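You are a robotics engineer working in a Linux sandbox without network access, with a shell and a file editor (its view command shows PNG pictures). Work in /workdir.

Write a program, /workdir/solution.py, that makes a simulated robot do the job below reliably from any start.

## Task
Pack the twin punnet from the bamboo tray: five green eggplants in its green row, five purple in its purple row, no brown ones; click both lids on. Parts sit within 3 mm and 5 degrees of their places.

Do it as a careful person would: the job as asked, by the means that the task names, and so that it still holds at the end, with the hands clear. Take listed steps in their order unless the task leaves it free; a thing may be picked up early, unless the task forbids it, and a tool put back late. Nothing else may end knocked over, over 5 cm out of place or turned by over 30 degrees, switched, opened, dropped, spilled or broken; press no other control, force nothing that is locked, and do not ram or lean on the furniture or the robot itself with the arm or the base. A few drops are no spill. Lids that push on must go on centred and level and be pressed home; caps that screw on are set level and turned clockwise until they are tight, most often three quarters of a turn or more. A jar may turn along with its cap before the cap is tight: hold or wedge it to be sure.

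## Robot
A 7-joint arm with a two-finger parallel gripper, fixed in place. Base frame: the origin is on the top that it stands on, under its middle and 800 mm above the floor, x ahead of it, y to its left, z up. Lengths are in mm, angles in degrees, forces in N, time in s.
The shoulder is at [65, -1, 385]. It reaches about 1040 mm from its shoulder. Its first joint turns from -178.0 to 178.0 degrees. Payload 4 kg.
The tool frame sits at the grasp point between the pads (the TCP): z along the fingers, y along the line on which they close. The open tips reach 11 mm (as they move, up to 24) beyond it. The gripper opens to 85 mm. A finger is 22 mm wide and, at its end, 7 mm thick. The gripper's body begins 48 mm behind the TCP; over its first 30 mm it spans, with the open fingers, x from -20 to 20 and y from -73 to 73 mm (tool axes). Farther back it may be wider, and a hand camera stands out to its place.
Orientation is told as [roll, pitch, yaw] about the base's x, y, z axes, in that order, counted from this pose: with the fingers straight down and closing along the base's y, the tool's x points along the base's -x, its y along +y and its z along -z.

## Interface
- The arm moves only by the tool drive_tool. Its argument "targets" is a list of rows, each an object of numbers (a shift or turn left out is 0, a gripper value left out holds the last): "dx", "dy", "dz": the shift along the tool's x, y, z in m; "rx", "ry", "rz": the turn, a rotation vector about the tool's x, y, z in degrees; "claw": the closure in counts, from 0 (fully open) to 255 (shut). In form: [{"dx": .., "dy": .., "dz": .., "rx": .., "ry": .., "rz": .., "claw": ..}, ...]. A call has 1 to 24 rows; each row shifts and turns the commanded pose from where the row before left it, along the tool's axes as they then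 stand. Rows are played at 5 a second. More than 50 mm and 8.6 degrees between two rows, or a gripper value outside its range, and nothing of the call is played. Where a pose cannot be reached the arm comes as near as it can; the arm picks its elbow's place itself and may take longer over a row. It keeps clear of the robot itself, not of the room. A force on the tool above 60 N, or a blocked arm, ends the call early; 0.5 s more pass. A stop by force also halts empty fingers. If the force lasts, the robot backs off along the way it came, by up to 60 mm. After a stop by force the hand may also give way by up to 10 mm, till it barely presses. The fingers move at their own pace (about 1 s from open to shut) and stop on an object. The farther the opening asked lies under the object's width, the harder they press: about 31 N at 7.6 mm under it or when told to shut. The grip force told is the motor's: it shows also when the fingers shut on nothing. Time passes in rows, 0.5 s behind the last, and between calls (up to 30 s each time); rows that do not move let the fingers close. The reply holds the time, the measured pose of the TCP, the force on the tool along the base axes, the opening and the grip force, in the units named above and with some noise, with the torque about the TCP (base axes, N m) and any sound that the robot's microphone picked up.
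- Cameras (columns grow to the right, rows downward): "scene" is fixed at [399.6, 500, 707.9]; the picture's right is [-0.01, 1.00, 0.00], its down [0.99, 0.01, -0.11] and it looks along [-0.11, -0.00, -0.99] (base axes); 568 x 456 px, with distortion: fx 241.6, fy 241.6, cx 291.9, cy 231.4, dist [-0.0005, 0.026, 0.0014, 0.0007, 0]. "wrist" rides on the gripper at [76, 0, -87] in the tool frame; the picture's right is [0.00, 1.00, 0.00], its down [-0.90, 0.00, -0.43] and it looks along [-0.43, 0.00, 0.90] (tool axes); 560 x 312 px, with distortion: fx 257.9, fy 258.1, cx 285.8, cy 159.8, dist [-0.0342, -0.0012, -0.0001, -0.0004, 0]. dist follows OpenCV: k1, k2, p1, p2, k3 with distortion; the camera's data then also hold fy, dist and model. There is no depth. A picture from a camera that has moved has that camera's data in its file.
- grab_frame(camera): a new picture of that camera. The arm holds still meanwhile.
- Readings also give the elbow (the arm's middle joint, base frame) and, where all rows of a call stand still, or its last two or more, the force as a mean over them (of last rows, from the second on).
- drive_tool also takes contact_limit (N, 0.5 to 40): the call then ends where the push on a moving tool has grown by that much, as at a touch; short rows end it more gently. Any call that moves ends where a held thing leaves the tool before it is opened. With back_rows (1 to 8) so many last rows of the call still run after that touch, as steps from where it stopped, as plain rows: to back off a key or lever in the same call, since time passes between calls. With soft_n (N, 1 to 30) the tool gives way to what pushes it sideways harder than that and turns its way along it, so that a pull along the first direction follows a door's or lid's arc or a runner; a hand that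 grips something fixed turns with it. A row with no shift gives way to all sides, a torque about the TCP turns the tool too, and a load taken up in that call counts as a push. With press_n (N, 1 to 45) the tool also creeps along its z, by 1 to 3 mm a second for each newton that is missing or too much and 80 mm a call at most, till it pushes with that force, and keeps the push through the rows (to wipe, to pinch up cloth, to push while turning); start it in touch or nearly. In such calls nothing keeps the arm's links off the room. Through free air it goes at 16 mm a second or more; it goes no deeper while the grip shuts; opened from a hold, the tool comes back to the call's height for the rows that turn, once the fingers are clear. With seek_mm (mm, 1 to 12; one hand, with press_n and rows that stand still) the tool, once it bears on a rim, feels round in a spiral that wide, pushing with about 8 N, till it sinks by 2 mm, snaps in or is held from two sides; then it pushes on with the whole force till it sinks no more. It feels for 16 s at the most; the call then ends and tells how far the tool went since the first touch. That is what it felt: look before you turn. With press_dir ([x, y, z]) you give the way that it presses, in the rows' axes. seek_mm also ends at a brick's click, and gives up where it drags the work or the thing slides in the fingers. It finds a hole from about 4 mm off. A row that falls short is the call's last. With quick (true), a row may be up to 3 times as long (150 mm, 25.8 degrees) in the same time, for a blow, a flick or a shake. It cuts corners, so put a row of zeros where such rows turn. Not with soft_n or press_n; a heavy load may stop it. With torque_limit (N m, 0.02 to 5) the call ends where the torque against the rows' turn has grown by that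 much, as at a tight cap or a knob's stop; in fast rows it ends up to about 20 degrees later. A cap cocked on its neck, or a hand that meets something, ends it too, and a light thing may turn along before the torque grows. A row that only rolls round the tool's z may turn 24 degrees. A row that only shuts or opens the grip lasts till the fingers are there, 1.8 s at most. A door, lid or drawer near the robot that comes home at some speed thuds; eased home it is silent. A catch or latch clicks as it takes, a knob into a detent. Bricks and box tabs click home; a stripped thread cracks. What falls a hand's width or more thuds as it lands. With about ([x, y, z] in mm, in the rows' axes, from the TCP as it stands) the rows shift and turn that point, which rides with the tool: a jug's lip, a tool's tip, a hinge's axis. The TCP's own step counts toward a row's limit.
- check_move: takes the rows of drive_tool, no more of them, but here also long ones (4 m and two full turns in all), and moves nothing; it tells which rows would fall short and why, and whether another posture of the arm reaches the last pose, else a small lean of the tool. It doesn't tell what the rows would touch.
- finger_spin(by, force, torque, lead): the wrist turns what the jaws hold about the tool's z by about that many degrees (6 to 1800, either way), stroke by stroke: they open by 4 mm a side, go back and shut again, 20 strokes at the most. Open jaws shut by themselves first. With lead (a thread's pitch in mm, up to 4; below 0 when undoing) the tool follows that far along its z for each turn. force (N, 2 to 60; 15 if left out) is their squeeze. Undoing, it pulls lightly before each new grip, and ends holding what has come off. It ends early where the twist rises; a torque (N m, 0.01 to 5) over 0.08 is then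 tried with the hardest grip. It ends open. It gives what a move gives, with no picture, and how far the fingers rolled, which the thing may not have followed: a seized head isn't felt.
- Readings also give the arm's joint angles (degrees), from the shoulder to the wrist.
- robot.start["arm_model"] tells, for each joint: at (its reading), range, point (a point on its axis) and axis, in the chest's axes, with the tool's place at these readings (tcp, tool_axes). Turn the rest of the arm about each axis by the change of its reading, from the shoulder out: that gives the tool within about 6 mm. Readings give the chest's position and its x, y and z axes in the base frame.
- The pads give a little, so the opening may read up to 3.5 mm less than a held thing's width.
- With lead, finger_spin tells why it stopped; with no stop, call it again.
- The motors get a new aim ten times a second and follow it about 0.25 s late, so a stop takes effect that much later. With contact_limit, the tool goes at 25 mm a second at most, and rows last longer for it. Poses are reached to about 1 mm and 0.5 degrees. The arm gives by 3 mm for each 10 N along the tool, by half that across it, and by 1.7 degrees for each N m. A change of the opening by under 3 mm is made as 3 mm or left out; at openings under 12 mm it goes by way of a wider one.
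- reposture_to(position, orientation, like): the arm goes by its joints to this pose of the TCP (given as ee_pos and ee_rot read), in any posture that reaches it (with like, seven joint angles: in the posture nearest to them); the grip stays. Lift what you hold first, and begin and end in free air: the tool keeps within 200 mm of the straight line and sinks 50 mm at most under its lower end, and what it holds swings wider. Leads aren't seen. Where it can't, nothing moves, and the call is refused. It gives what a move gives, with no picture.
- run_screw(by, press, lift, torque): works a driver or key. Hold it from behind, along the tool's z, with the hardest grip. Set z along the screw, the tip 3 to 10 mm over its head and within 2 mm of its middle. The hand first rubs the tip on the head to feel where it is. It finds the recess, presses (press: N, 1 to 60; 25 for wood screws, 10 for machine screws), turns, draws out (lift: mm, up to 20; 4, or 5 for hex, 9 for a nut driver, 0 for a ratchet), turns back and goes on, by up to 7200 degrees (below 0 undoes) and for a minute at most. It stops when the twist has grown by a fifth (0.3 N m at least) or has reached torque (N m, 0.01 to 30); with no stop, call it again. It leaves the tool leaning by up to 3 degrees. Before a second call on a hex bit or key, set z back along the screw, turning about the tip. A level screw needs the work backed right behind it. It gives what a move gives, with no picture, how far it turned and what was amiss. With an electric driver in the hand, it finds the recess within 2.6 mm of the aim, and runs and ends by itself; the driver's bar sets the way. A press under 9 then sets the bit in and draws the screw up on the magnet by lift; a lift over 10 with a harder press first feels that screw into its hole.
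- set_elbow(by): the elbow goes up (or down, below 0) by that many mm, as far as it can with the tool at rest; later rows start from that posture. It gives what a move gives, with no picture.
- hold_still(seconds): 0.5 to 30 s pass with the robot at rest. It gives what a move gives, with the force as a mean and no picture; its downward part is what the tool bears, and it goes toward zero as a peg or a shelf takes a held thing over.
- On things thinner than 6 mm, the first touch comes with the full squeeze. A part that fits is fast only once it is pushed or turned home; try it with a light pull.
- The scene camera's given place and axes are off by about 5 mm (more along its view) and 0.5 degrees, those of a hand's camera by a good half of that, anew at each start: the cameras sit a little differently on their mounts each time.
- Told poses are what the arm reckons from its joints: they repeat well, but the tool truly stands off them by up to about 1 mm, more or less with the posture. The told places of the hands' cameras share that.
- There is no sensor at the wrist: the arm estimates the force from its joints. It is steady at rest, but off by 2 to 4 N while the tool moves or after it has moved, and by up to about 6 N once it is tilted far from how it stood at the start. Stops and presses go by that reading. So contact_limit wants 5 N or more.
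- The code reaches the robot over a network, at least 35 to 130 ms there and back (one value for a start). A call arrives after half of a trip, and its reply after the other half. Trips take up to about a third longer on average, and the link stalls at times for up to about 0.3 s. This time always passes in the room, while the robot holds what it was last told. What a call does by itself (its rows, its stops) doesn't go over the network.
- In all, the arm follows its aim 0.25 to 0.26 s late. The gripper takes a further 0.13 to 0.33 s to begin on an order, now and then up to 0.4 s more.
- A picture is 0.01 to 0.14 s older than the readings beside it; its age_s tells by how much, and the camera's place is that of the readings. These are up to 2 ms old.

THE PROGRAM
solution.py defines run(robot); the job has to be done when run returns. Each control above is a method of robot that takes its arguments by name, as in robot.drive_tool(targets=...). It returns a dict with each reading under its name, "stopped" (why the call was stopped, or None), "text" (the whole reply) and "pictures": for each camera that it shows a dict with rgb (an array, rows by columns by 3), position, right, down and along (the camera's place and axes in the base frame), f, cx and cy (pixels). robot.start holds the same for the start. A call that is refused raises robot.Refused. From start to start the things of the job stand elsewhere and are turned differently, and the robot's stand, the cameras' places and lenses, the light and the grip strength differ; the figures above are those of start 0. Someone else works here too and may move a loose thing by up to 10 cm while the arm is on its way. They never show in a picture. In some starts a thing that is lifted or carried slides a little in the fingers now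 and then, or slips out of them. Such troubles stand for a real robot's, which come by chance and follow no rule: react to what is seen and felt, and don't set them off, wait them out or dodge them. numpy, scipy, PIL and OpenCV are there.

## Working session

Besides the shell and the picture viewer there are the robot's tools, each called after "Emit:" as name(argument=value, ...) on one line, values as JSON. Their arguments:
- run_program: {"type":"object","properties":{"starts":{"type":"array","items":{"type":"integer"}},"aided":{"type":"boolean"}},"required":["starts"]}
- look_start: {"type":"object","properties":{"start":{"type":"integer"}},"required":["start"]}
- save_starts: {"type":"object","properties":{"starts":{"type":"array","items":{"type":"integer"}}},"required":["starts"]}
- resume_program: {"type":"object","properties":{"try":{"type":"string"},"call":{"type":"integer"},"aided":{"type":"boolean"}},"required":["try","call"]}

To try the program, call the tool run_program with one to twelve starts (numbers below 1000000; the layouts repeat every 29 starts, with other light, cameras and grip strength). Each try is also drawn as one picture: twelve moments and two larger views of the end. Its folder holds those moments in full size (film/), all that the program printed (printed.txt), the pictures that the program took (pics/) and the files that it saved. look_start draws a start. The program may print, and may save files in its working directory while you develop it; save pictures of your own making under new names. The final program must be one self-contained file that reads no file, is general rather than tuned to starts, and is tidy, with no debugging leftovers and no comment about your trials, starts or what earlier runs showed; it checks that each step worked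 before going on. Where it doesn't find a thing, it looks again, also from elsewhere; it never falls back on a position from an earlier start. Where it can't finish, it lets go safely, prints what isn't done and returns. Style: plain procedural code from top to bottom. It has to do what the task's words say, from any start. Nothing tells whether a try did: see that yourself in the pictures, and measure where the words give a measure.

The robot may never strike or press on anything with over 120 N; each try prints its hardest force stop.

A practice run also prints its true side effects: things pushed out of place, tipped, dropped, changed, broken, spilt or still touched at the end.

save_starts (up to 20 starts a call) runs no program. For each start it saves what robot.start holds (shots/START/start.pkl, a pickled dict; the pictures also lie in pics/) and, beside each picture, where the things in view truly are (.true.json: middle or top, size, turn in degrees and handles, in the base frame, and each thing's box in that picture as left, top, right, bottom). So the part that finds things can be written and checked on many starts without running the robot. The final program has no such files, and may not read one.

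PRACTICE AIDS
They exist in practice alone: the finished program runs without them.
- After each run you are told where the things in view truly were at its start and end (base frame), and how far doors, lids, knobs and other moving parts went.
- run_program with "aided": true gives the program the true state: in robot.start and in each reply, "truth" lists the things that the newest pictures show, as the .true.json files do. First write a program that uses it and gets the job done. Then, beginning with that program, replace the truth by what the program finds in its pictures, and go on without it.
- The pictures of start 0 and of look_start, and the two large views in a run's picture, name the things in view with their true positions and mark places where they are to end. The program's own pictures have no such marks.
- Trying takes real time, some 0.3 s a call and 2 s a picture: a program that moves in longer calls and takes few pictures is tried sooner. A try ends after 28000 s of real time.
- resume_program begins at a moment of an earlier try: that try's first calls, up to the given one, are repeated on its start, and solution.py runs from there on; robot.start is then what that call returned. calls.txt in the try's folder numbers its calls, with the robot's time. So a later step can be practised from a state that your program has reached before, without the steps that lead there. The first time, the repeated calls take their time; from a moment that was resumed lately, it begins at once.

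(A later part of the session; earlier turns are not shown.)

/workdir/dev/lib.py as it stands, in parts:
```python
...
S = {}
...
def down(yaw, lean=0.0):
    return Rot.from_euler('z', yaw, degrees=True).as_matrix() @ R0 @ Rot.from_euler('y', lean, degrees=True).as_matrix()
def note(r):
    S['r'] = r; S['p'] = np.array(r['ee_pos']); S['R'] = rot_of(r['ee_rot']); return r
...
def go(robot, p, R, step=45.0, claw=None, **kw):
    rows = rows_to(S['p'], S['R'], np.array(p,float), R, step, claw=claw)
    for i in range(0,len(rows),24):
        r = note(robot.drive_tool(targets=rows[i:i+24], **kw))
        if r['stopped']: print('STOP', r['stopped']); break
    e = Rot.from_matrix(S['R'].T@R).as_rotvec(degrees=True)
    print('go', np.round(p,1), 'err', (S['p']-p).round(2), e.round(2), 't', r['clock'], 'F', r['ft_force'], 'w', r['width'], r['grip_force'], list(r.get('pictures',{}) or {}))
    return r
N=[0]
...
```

View /workdir/dev/a.png

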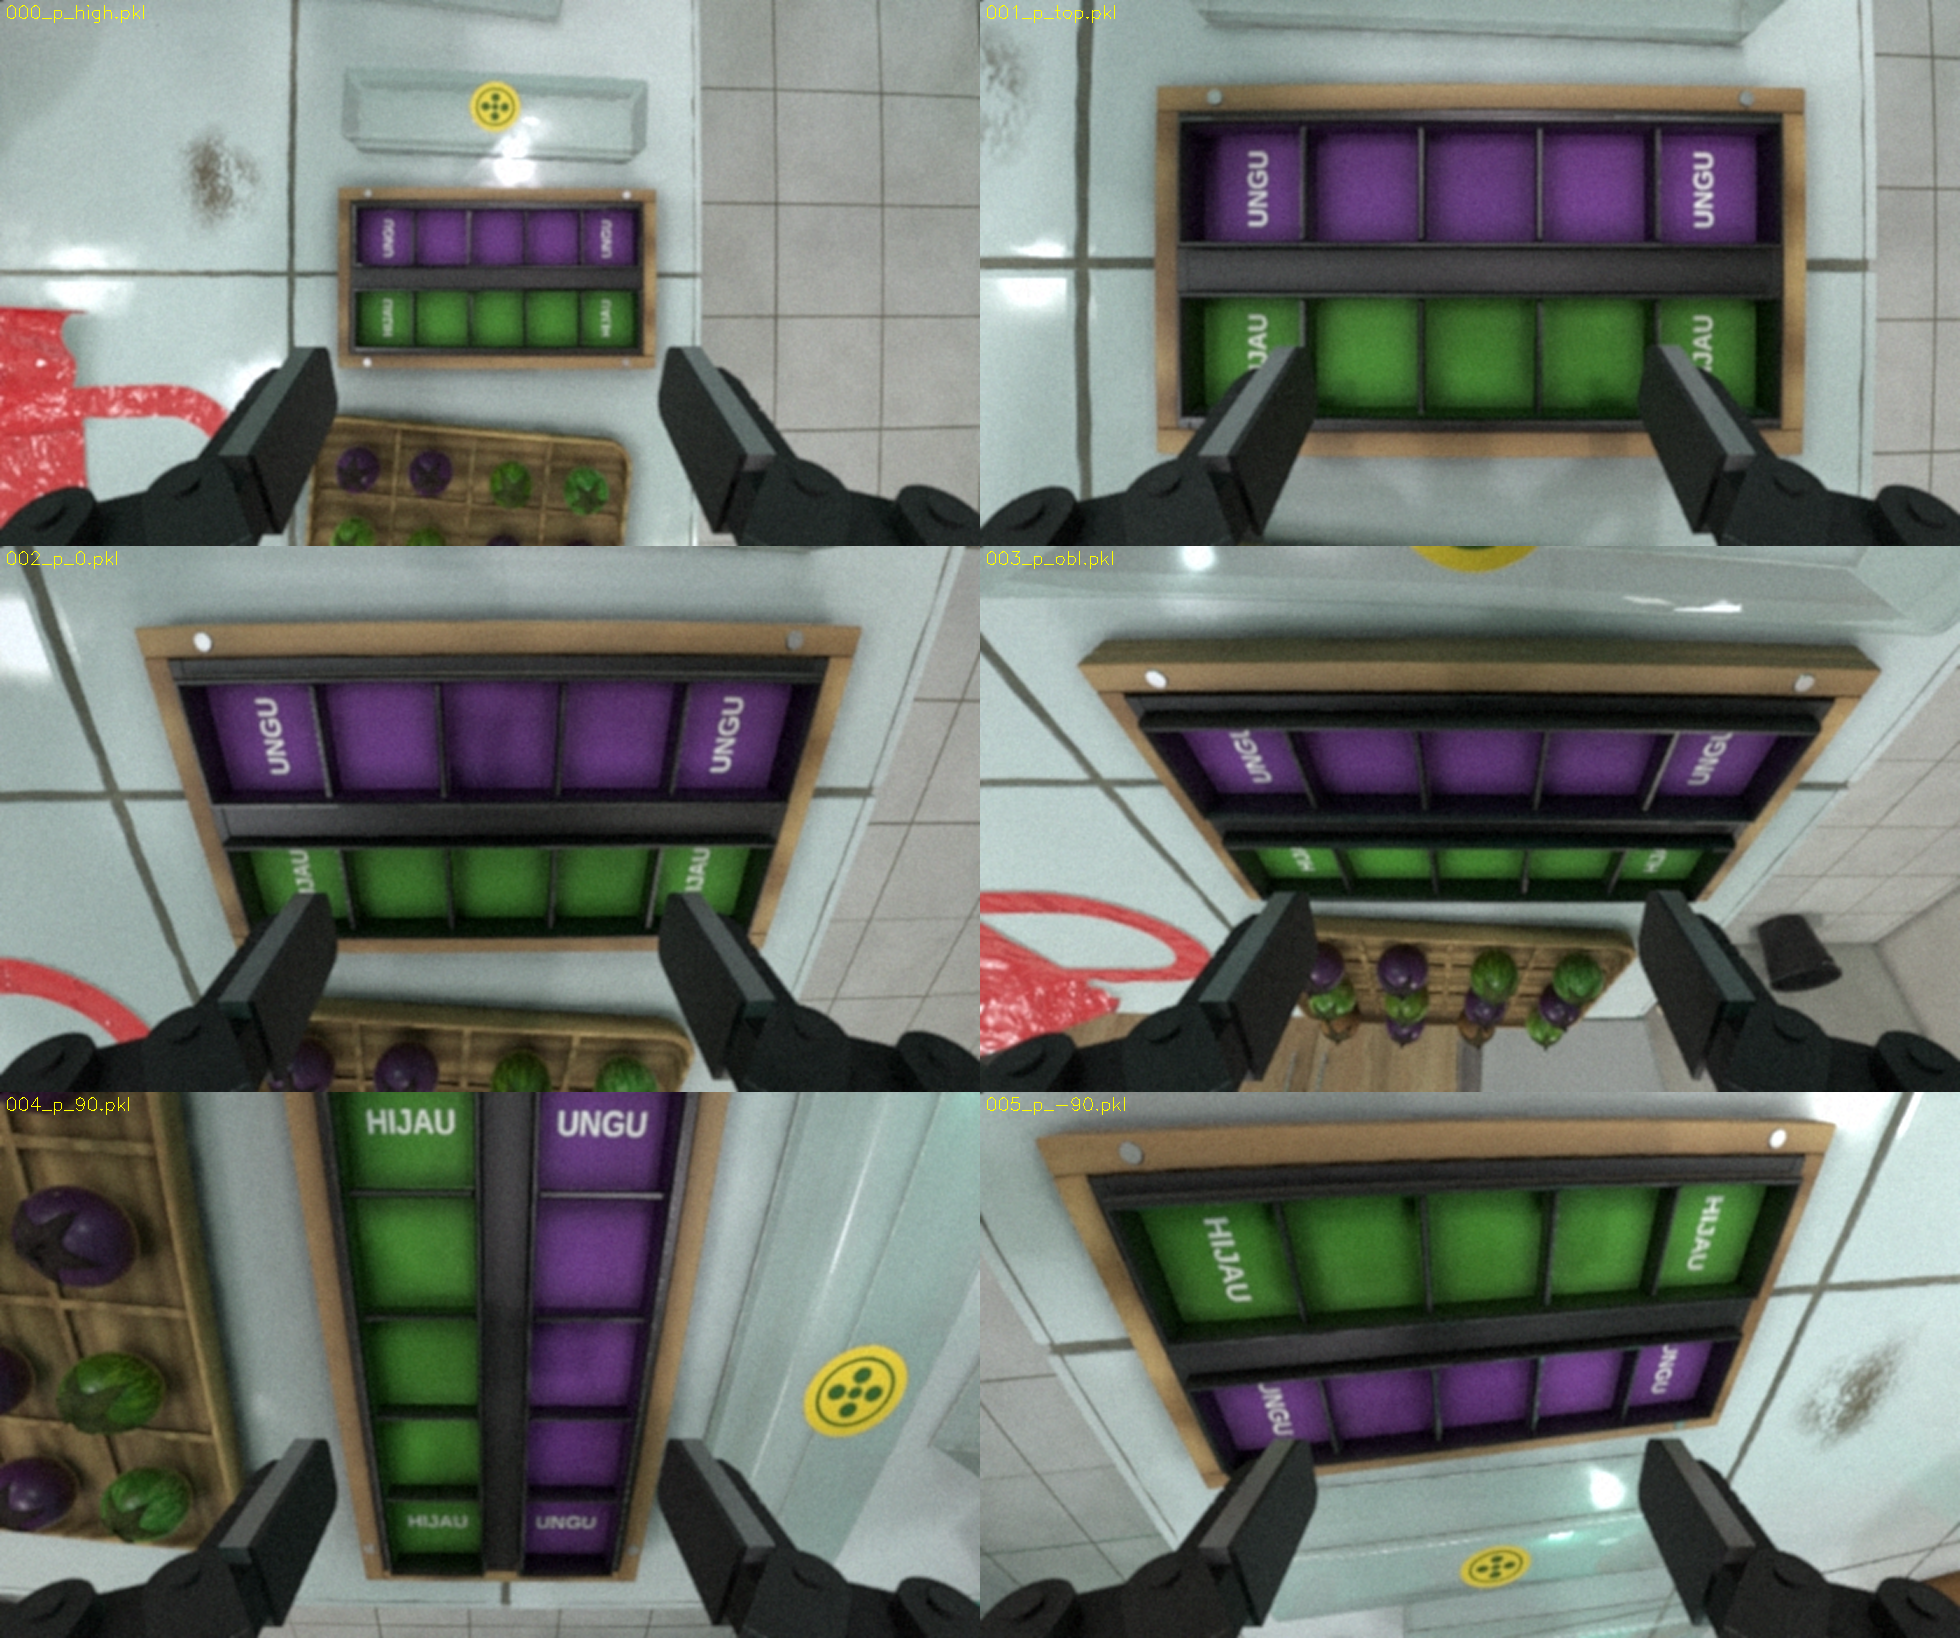

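View /workdir/dev/b.png

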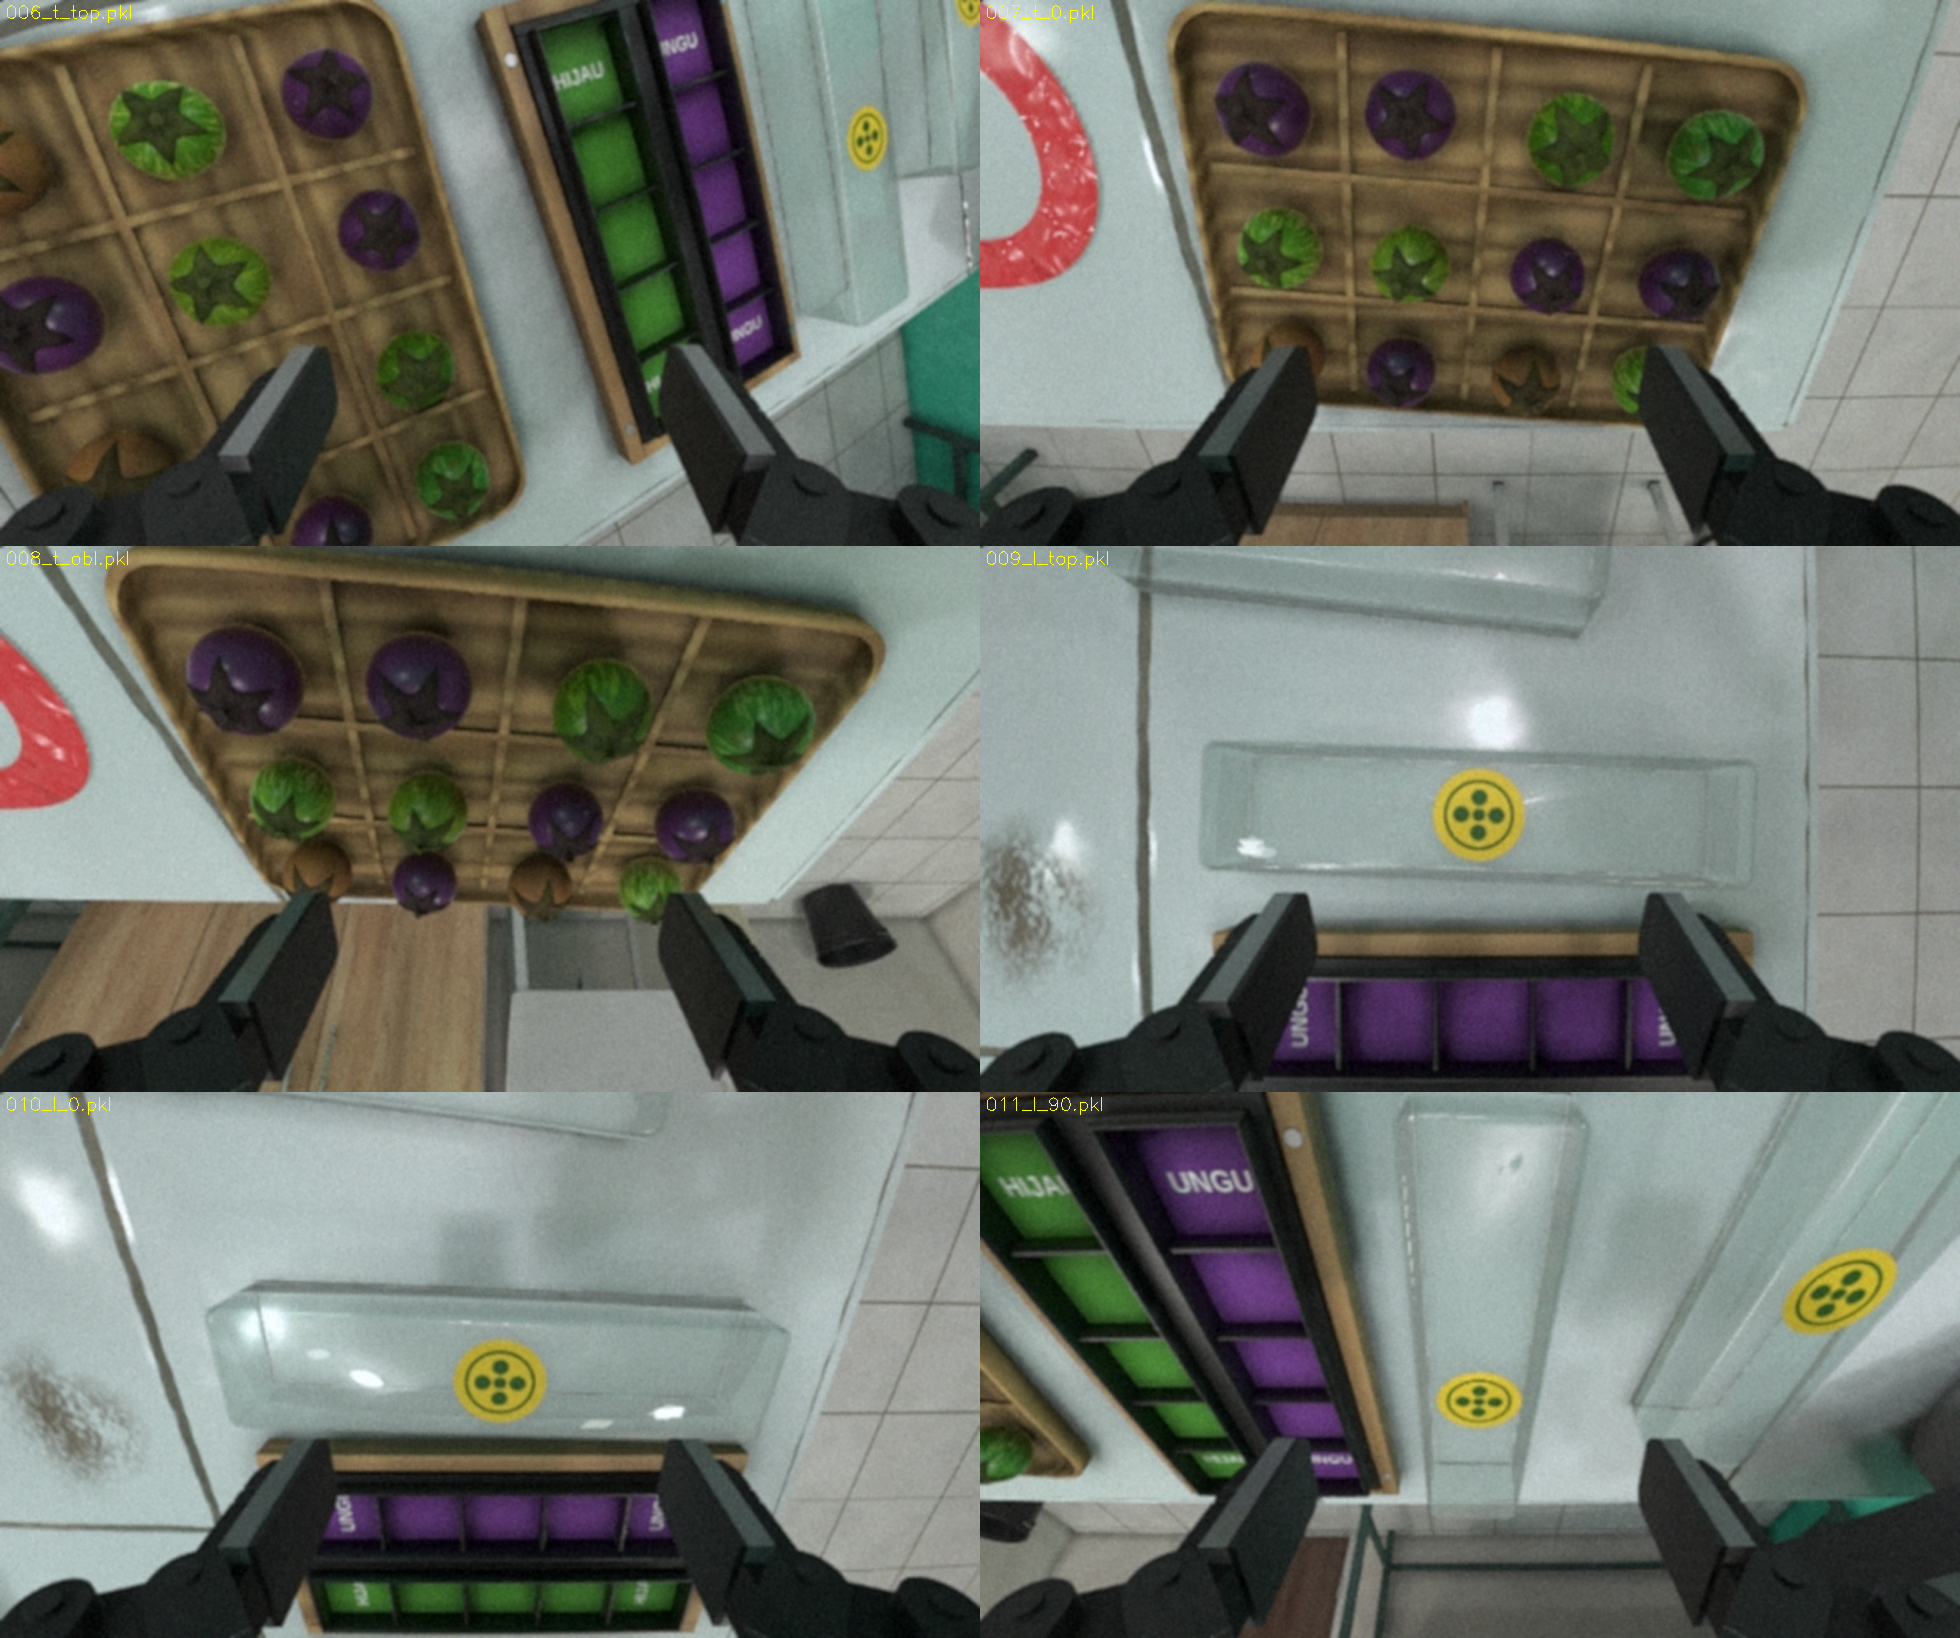

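```bash
cd /workdir; cat > dev/vis.py <<'E'
import pickle,cv2,numpy as np,glob
from scipy.spatial.transform import Rotation as Rot
def load(f,cam='wrist'):
    r=pickle.load(open(f,'rb'))
    return r['pictures'][cam] if 'pictures' in r else r
def camR(c):
    M=np.array([c['right'],c['down'],c['along']]).T
    u,_,v=np.linalg.svd(M);return u@v
def project(c,P,R=None,t=None):
    R=camR(c) if R is None else R; t=np.array(c['position']) if t is None else t
    q=(P-t)@R; x=q[...,0]/q[...,2]; y=q[...,1]/q[...,2]
    k1,k2,p1,p2,k3=c['dist']; r2=x*x+y*y; g=1+k1*r2+k2*r2**2+k3*r2**3
    return np.stack([c['f']*(x*g+2*p1*x*y+p2*(r2+2*x*x))+c['cx'],c['fy']*(y*g+p1*(r2+2*y*y)+2*p2*x*y)+c['cy']],-1)
def rect(c,ctr,yaw,z,hw,hh,res):
    u=np.arange(-hw,hw+1e-6,res);v=np.arange(-hh,hh+1e-6,res)
    U,V=np.meshgrid(u,v);a=np.radians(yaw)
    ex=np.array([np.cos(a),np.sin(a)]);ey=np.array([-np.sin(a),np.cos(a)])
    P=np.zeros(U.shape+(3,));P[...,:2]=np.array(ctr[:2])+V[...,None]*ex+U[...,None]*ey;P[...,2]=z
    m=project(c,P).astype(np.float32)
    return cv2.remap(c['rgb'],m[...,0],m[...,1],cv2.INTER_CUBIC)
E
cd dev; python3 -c "
from vis import *
F=sorted(glob.glob('../runs/004_start11/*.pkl'))
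for f in F[:6]:
  c=load(f);print({k:v for k,v in c.items() if k!='rgb'})
out=[]
for i in (1,3):
  c=load(F[i]); im=(255*(c['rgb']/255.)**0.55).astype(np.uint8)
  out.append(cv2.resize(im[20:270,80:500],None,fx=4,fy=4,interpolation=cv2.INTER_CUBIC))
cv2.imwrite('a.png',np.vstack(out)[...,::-1])
"
```

```text
{'position': array([379.4, 331.8, 367.6]), 'right': array([-0.7088,  0.7054,  0.003 ]), 'down': array([ 0.7054,  0.7088, -0.0048]), 'along': array([-0.0055, -0.0012, -1.    ]), 'f': 257.9, 'cx': 285.8, 'cy': 159.8, 'fy': 258.1, 'dist': array([-0.0342, -0.0012, -0.0001, -0.0004,  0.    ]), 'model': 'radial', 'age_s': 0.112}
{'position': array([379.7, 333.4, 187. ]), 'right': array([-0.7077,  0.7065, -0.0057]), 'down': array([0.7064, 0.7078, 0.0016]), 'along': array([ 0.0052, -0.0029, -1.    ]), 'f': 257.9, 'cx': 285.8, 'cy': 159.8, 'fy': 258.1, 'dist': array([-0.0342, -0.0012, -0.0001, -0.0004,  0.    ]), 'model': 'radial', 'age_s': 0.109}
{'position': array([324.6, 277.3, 180. ]), 'right': array([-0.7038,  0.7105,  0.0032]), 'down': array([0.642 , 0.634 , 0.4312]), 'along': array([ 0.3043,  0.3055, -0.9022]), 'f': 257.9, 'cx': 285.8, 'cy': 159.8, 'fy': 258.1, 'dist': array([-0.0342, -0.0012, -0.0001, -0.0004,  0.    ]), 'model': 'radial', 'age_s': 0.123}
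{'position': array([275.8, 228.3, 138. ]), 'right': array([-0.709 ,  0.7052, -0.0024]), 'down': array([0.4494, 0.4546, 0.769 ]), 'along': array([ 0.5433,  0.5442, -0.6393]), 'f': 257.9, 'cx': 285.8, 'cy': 159.8, 'fy': 258.1, 'dist': array([-0.0342, -0.0012, -0.0001, -0.0004,  0.    ]), 'model': 'radial', 'age_s': 0.101}
{'position': array([434.9, 277.8, 179.9]), 'right': array([-0.705 , -0.7092, -0.001 ]), 'down': array([-0.641 ,  0.6366,  0.4287]), 'along': array([-0.3034,  0.3029, -0.9034]), 'f': 257.9, 'cx': 285.8, 'cy': 159.8, 'fy': 258.1, 'dist': array([-0.0342, -0.0012, -0.0001, -0.0004,  0.    ]), 'model': 'radial', 'age_s': 0.099}
{'position': array([421.9, 416.9, 164.9]), 'right': array([ 0.6981, -0.6948,  0.1731]), 'down': array([-0.6452, -0.5057,  0.5727]), 'along': array([-0.3103, -0.5115, -0.8013]), 'f': 257.9, 'cx': 285.8, 'cy': 159.8, 'fy': 258.1, 'dist': array([-0.0342, -0.0012, -0.0001, -0.0004,  0.    ]), 'model': 'radial', 'age_s': 0.114}
```

View /workdir/dev/a.png

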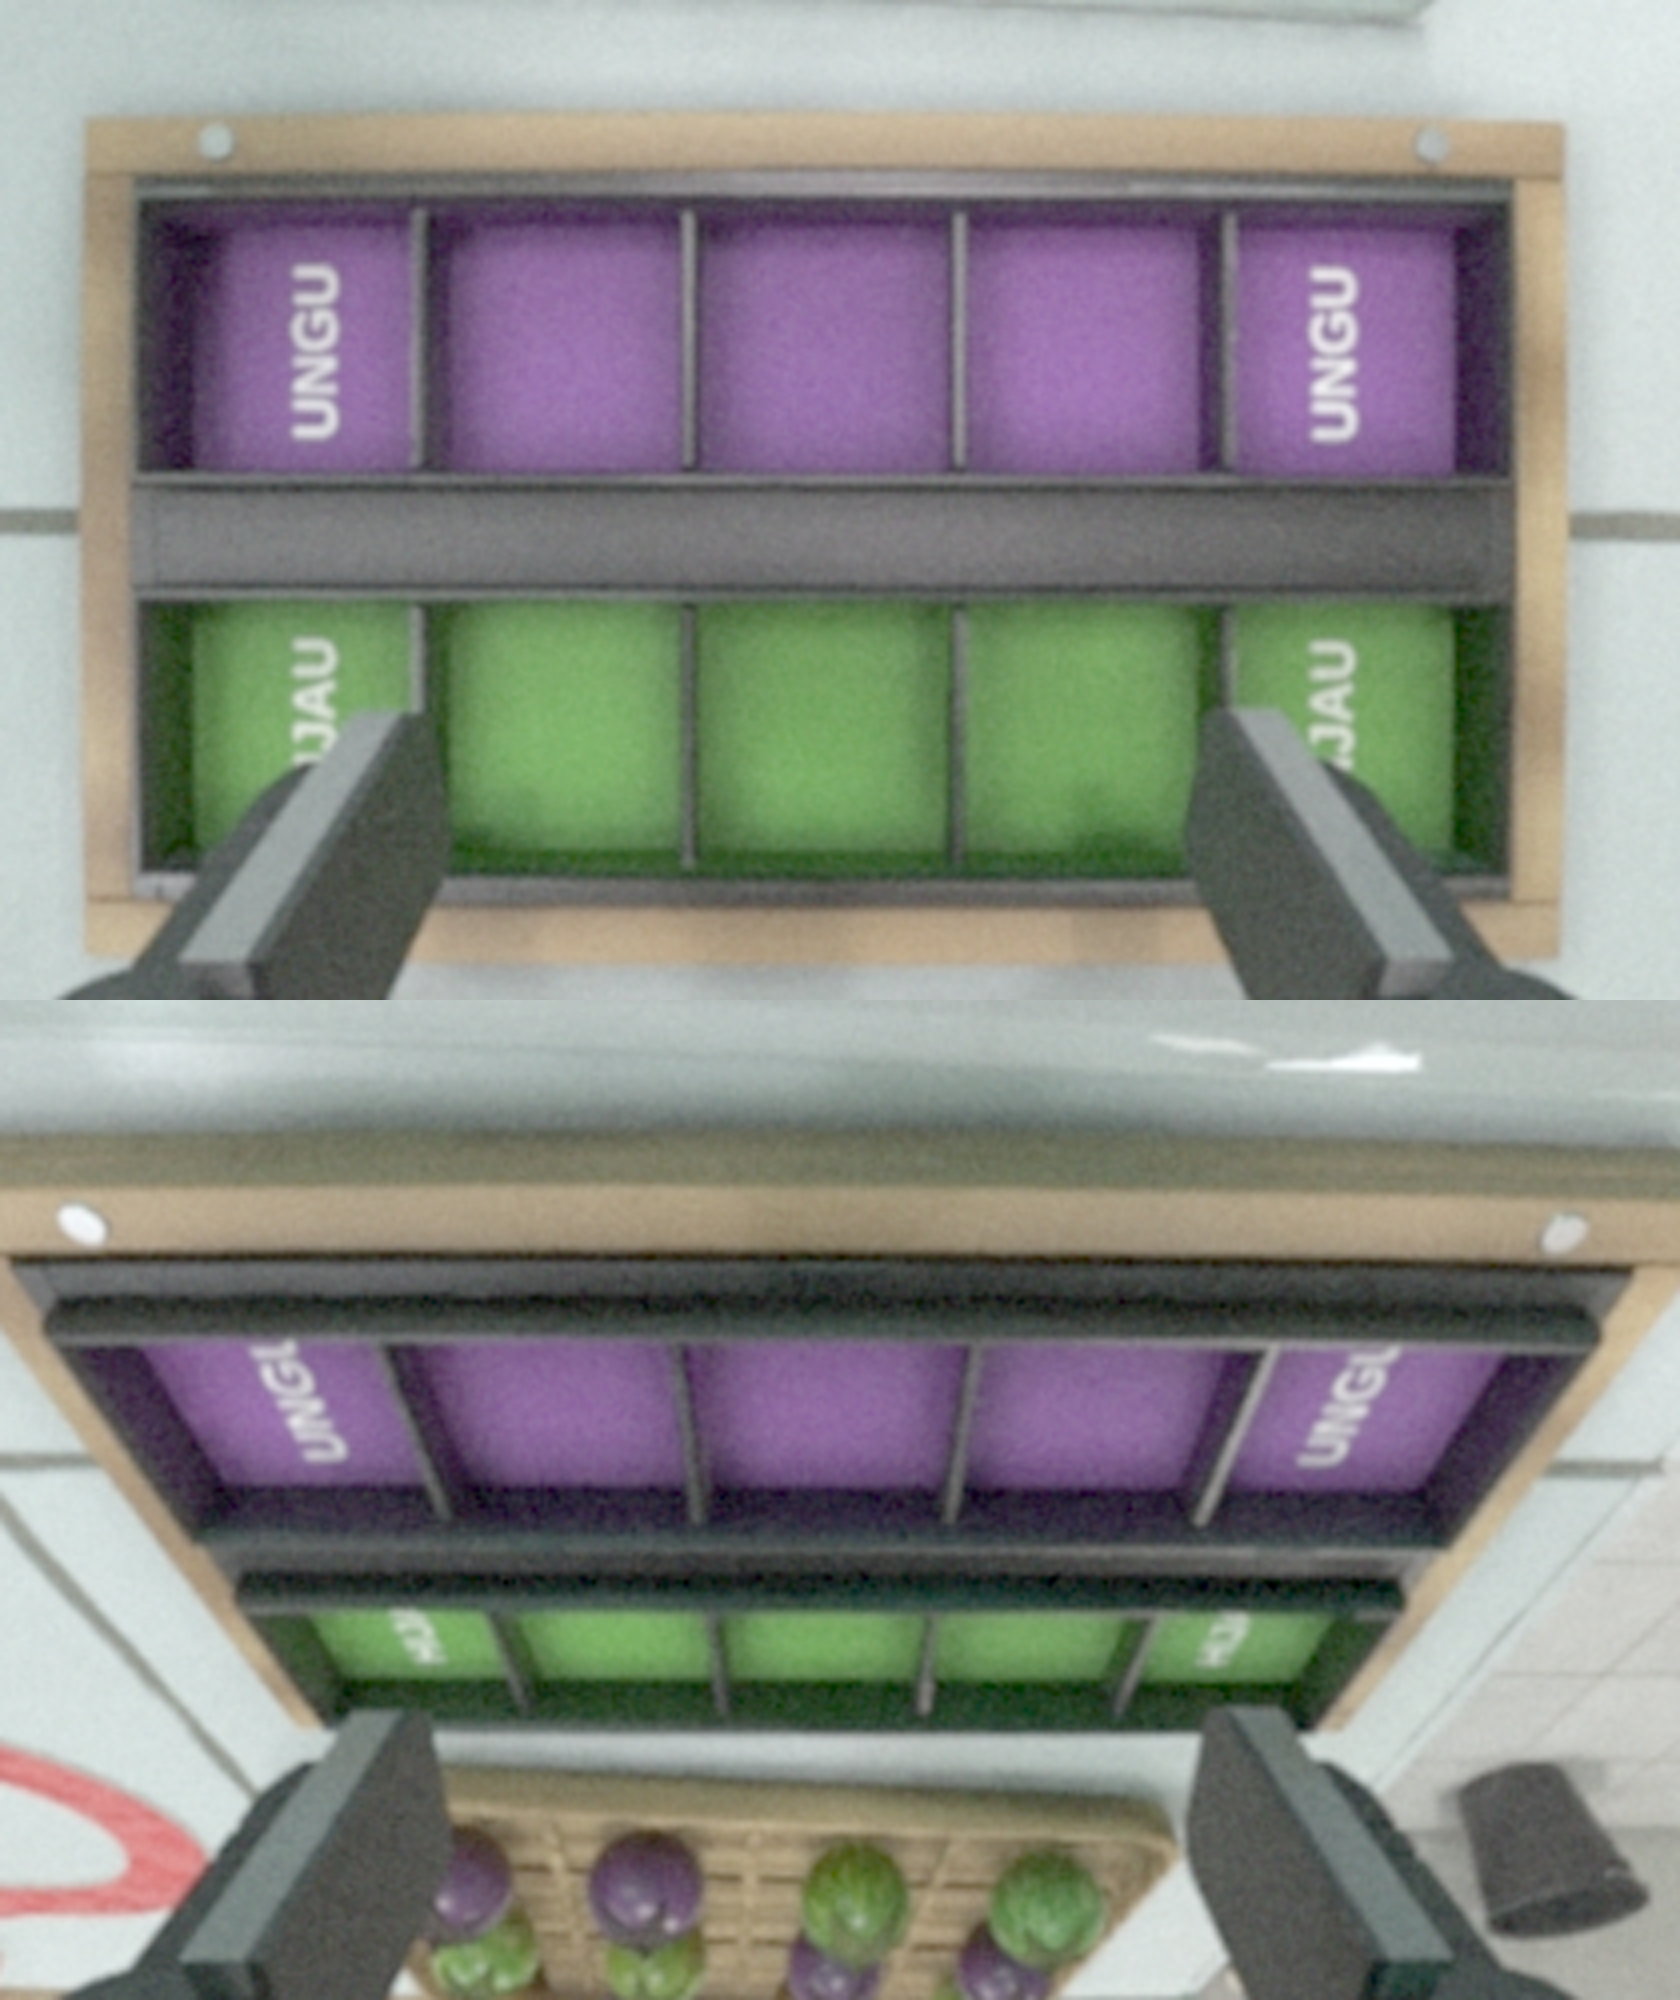

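```bash
cd /workdir; python3 -c "
import pickle,os,numpy as np
for s in sorted(int(s) for s in os.listdir('shots') if os.path.exists(f'shots/{s}/start.pkl')):
    d=pickle.load(open(f'shots/{s}/start.pkl','rb'));p=d['ee_pos']
    print(s,p,round(np.degrees(np.arctan2(p[1],p[0]-60))),d['joint angles'],d['arm_model']['range'][6],d['chest position'],d['arm_model']['point'][0], d['pictures']['wrist']['dist'], d['pictures']['wrist']['cx'])
"
```

```text
0 [117.0, 530.6, 259.1] 84 [79.2, 38.1, -7.8, 80.5, 5.5, 61.8, 92.0] [-175.0, 175.0] [-0.1, -0.0, 384.9] [60.0, 0.0, -128.3] [-0.0342 -0.0012 -0.0001 -0.0004  0.    ] 285.8
1 [192.1, 514.0, 266.9] 76 [73.3, 36.9, -3.7, 80.6, 2.6, 62.5, 102.5] [-175.0, 175.0] [0.0, 0.1, 384.9] [60.0, 0.0, -128.3] [-0.0342 -0.0012 -0.0001 -0.0004  0.    ] 285.8
2 [559.8, -125.1, 312.8] -14 [14.3, 38.6, 50.9, 81.3, -30.2, 74.3, -141.4] [-175.0, 175.0] [-0.1, 0.0, 384.9] [60.0, 0.0, -128.3] [-0.0342 -0.0012 -0.0001 -0.0004  0.    ] 285.8
3 [527.4, 61.1, 281.2] 7 [-28.2, 44.4, -63.4, 91.0, 41.5, 70.9, 137.3] [-175.0, 175.0] [-0.0, 0.1, 384.8] [60.0, 0.0, -128.3] [-0.0342 -0.0012 -0.0001 -0.0004  0.    ] 285.8
4 [179.4, 512.8, 279.4] 77 [70.6, 36.1, -10.6, 80.3, 6.9, 64.1, 97.8] [-175.0, 175.0] [0.1, 0.1, 384.9] [60.0, 0.0, -128.3] [-0.0342 -0.0012 -0.0001 -0.0004  0.    ] 285.8
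5 [261.6, 463.7, 317.5] 67 [61.7, 31.1, -7.6, 81.5, 4.2, 67.7, 110.2] [-175.0, 175.0] [0.1, 0.0, 384.8] [60.0, 0.0, -128.3] [-0.0342 -0.0012 -0.0001 -0.0004  0.    ] 285.8
6 [498.3, 217.2, 267.7] 26 [6.8, 35.8, -31.6, 89.1, 20.5, 60.9, 136.5] [-175.0, 175.0] [0.0, -0.1, 385.0] [60.0, 0.0, -128.3] [-0.0342 -0.0012 -0.0001 -0.0004  0.    ] 285.8
7 [18.6, 450.0, 262.4] 95 [88.4, 28.5, -9.7, 97.8, 5.7, 54.2, 79.7] [-175.0, 175.0] [-0.1, -0.0, 384.9] [60.0, 0.0, -128.3] [-0.0342 -0.0012 -0.0001 -0.0004  0.    ] 285.8
8 [520.4, -156.8, 322.2] -19 [7.0, 31.7, 41.8, 86.5, -21.9, 70.1, -141.9] [-175.0, 175.0] [0.2, -0.0, 384.8] [60.0, 0.0, -128.3] [-0.0342 -0.0012 -0.0001 -0.0004  0.    ] 285.8
9 [161.5, 430.3, 318.8] 77 [71.6, 23.1, -6.9, 94.4, 3.0, 62.7, 100.7] [-175.0, 175.0] [-0.1, -0.2, 384.9] [60.0, 0.0, -128.3] [-0.0342 -0.0012 -0.0001 -0.0004  0.    ] 285.8
10 [540.0, 63.7, 334.3] 8 [-24.0, 37.9, -55.5, 83.2, 31.6, 75.2, 146.3] [-175.0, 175.0] [0.0, 0.1, 384.9] [60.0, 0.0, -128.3] [-0.0342 -0.0012 -0.0001 -0.0004  0.    ] 285.8
11 [377.9, 333.2, 255.3] 46 [40.5, 30.0, -8.3, 96.6, 5.1, 53.8, 129.2] [-175.0, 175.0] [0.1, -0.0, 384.9] [60.0, 0.0, -128.3] [-0.0342 -0.0012 -0.0001 -0.0004  0.    ] 285.8
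12 [344.5, 291.9, 328.4] 46 [39.0, 18.4, -8.6, 99.7, 3.1, 62.1, 131.4] [-175.0, 175.0] [-0.0, -0.0, 385.0] [60.0, 0.0, -128.3] [-0.0342 -0.0012 -0.0001 -0.0004  0.    ] 285.8
13 [538.8, 70.7, 251.5] 8 [-24.1, 45.8, -57.5, 90.9, 41.3, 66.7, 137.3] [-175.0, 175.0] [0.1, -0.1, 384.9] [60.0, 0.0, -128.3] [-0.0342 -0.0012 -0.0001 -0.0004  0.    ] 285.8
14 [341.2, 280.2, 251.6] 45 [37.5, 23.5, -9.7, 109.0, 5.2, 48.0, 130.1] [-175.0, 175.0] [0.1, 0.0, 384.7] [60.0, 0.0, -128.3] [-0.0342 -0.0012 -0.0001 -0.0004  0.    ] 285.8
16 [525.3, -138.3, 353.5] -17 [13.4, 31.8, 50.0, 83.2, -24.6, 76.4, -141.9] [-175.0, 175.0] [-0.1, 0.1, 384.7] [60.0, 0.0, -128.3] [-0.0342 -0.0012 -0.0001 -0.0004  0.    ] 285.8
17 [369.2, 332.9, 346.4] 47 [41.8, 23.1, -7.4, 88.9, 3.1, 68.2, 130.2] [-175.0, 175.0] [-0.1, 0.2, 384.9] [60.0, 0.0, -128.3] [-0.0342 -0.0012 -0.0001 -0.0004  0.    ] 285.8
18 [448.7, 99.9, 353.8] 14 [-29.9, 29.7, -66.7, 96.7, 28.4, 72.8, 137.2] [-175.0, 175.0] [-0.1, 0.1, 384.9] [60.0, 0.0, -128.3] [-0.0342 -0.0012 -0.0001 -0.0004  0.    ] 285.8
19 [542.3, 43.5, 312.2] 5 [-27.3, 40.3, -57.4, 85.6, 34.7, 73.1, 146.1] [-175.0, 175.0] [-0.1, -0.0, 384.9] [60.0, 0.0, -128.3] [-0.0342 -0.0012 -0.0001 -0.0004  0.    ] 285.8
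20 [433.7, 327.5, 248.3] 41 [35.0, 34.7, -9.7, 89.6, 6.6, 56.3, 133.4] [-175.0, 175.0] [0.0, 0.0, 384.8] [60.0, 0.0, -128.3] [-0.0342 -0.0012 -0.0001 -0.0004  0.    ] 285.8
21 [290.5, 366.9, 252.9] 58 [51.0, 27.3, -9.5, 102.1, 5.6, 51.0, 117.0] [-175.0, 175.0] [-0.1, 0.1, 384.8] [60.0, 0.0, -128.3] [-0.0342 -0.0012 -0.0001 -0.0004  0.    ] 285.8
22 [501.4, 209.5, 353.3] 25 [3.0, 31.6, -37.2, 80.3, 19.2, 74.4, 138.8] [-175.0, 175.0] [0.0, 0.0, 384.6] [60.0, 0.0, -128.3] [-0.0342 -0.0012 -0.0001 -0.0004  0.    ] 285.8
23 [518.8, -161.4, 345.9] -19 [9.1, 31.5, 47.0, 83.9, -23.4, 74.7, -140.1] [-175.0, 175.0] [-0.1, 0.1, 384.8] [60.0, 0.0, -128.3] [-0.0342 -0.0012 -0.0001 -0.0004  0.    ] 285.8
24 [433.3, 327.8, 304.3] 41 [34.6, 30.9, -10.5, 84.6, 5.9, 64.9, 133.9] [-175.0, 175.0] [0.1, 0.0, 384.7] [60.0, 0.0, -128.3] [-0.0342 -0.0012 -0.0001 -0.0004  0.    ] 285.8
25 [409.5, 110.7, 311.0] 18 [-23.3, 23.0, -54.5, 107.7, 21.5, 60.2, 140.0] [-175.0, 175.0] [0.0, -0.0, 384.7] [60.0, 0.0, -128.3] [-0.0342 -0.0012 -0.0001 -0.0004  0.    ] 285.8
26 [348.6, 365.7, 292.7] 52 [46.7, 27.7, -7.2, 92.3, 3.9, 60.3, 124.9] [-175.0, 175.0] [0.0, 0.1, 384.7] [60.0, 0.0, -128.3] [-0.0342 -0.0012 -0.0001 -0.0004  0.    ] 285.8
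27 [200.3, 444.8, 259.1] 72 [68.7, 30.1, -5.4, 95.2, 3.3, 54.9, 104.7] [-175.0, 175.0] [0.0, -0.0, 384.8] [60.0, 0.0, -128.3] [-0.0342 -0.0012 -0.0001 -0.0004  0.    ] 285.8
28 [300.3, 358.5, 282.7] 56 [49.5, 24.6, -9.1, 99.9, 4.6, 55.9, 119.7] [-175.0, 175.0] [-0.0, -0.0, 384.9] [60.0, 0.0, -128.3] [-0.0342 -0.0012 -0.0001 -0.0004  0.    ] 285.8
44 [243.2, 402.6, 250.2] 66 [61.0, 28.2, -6.3, 100.7, 3.8, 51.3, 111.1] [-175.0, 175.0] [-0.2, -0.0, 384.8] [60.0, 0.0, -128.3] [-0.0342 -0.0012 -0.0001 -0.0004  0.    ] 285.8
```

View /workdir/runs/004_start11/film.png

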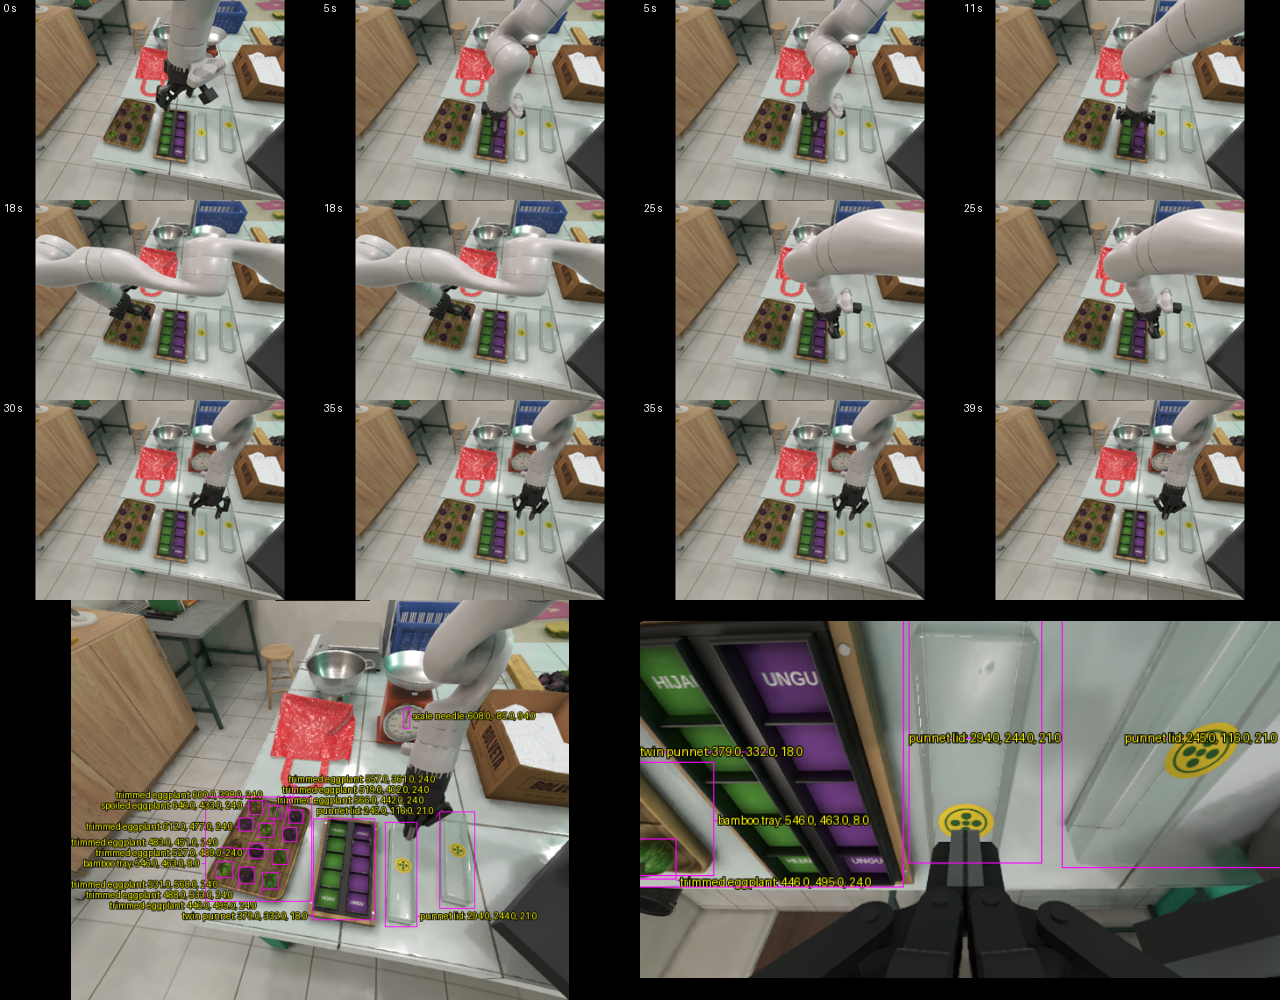

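```bash
cd /workdir; cat > dev/ex2.py <<'E'
def snap(robot, name, cam='wrist'):
    r = robot.grab_frame(camera=cam)
    r['ee']=(S['p'],S['R']); r['joints']=S['r']['joint angles']
    pickle.dump(r, open(f'{N[0]:03d}_{name}.pkl','wb')); N[0]+=1
    return r
def run(robot):
    note(robot.start)
    T = robot.start['truth']
    if isinstance(T,dict): T=T['things']
    pun = [t for t in T if t['name']=='twin punnet'][0]
    c = np.array(pun['centre']); az = (pun['yaw']+180+180)%360-180
    r=note(robot.reposture_to(position=[c[0],c[1],200.], orientation=[0,0,az-90], like=[az,35,0,95,0,50,90]))
    print(r['text'])
    def still():
        r=note(robot.drive_tool(targets=[{}])); print('  still',r['ee_pos'],r['ee_rot'],r['clock'],r['joint angles'])
    def view(name, tgt, yaw, dist, lean):
        R = down(yaw, lean)
        along = R@np.array([-0.43,0,0.9026])
        cam = np.array(tgt)-along*dist
        r=go(robot, cam-R@np.array([76,0,-87.]), R)
        still()
        r=snap(robot,name)
        return r
    for y,d,l in [(-90,300,0),(-90,230,0),(-90,190,0),(-90,250,25),(-135,250,0),(-180,260,0),(-180,190,0),(-180,180,25),(-180,200,-20),(-225,250,0),(-270,300,0),(-270,230,0),(-270,200,-20),(-270,250,25),(-180,330,0),(-90,260,0)]:
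        view(f'v{y}_{d}_{l}', c, az+y, d, l)
    R=down(az-90)
    for p in ([c[0],c[1],100],[c[0],c[1],70],[c[0]+150,c[1]+100,90],[c[0]+150,c[1]+100,80]):
        for k in range(3):
            go(robot,np.array(p),R)
        still()
    for d in (0.2,0.2,0.2,0.5,0.5,1,-0.2,-0.2,-0.5,-0.5,-1):
        r=note(robot.drive_tool(targets=[dict(dx=d/1000)])); print('  dx',d,(R.T@(S['p']-p)).round(2),r['ee_rot'])
E
cat dev/lib.py dev/ex2.py > solution.py
```

```text
(no output)
```

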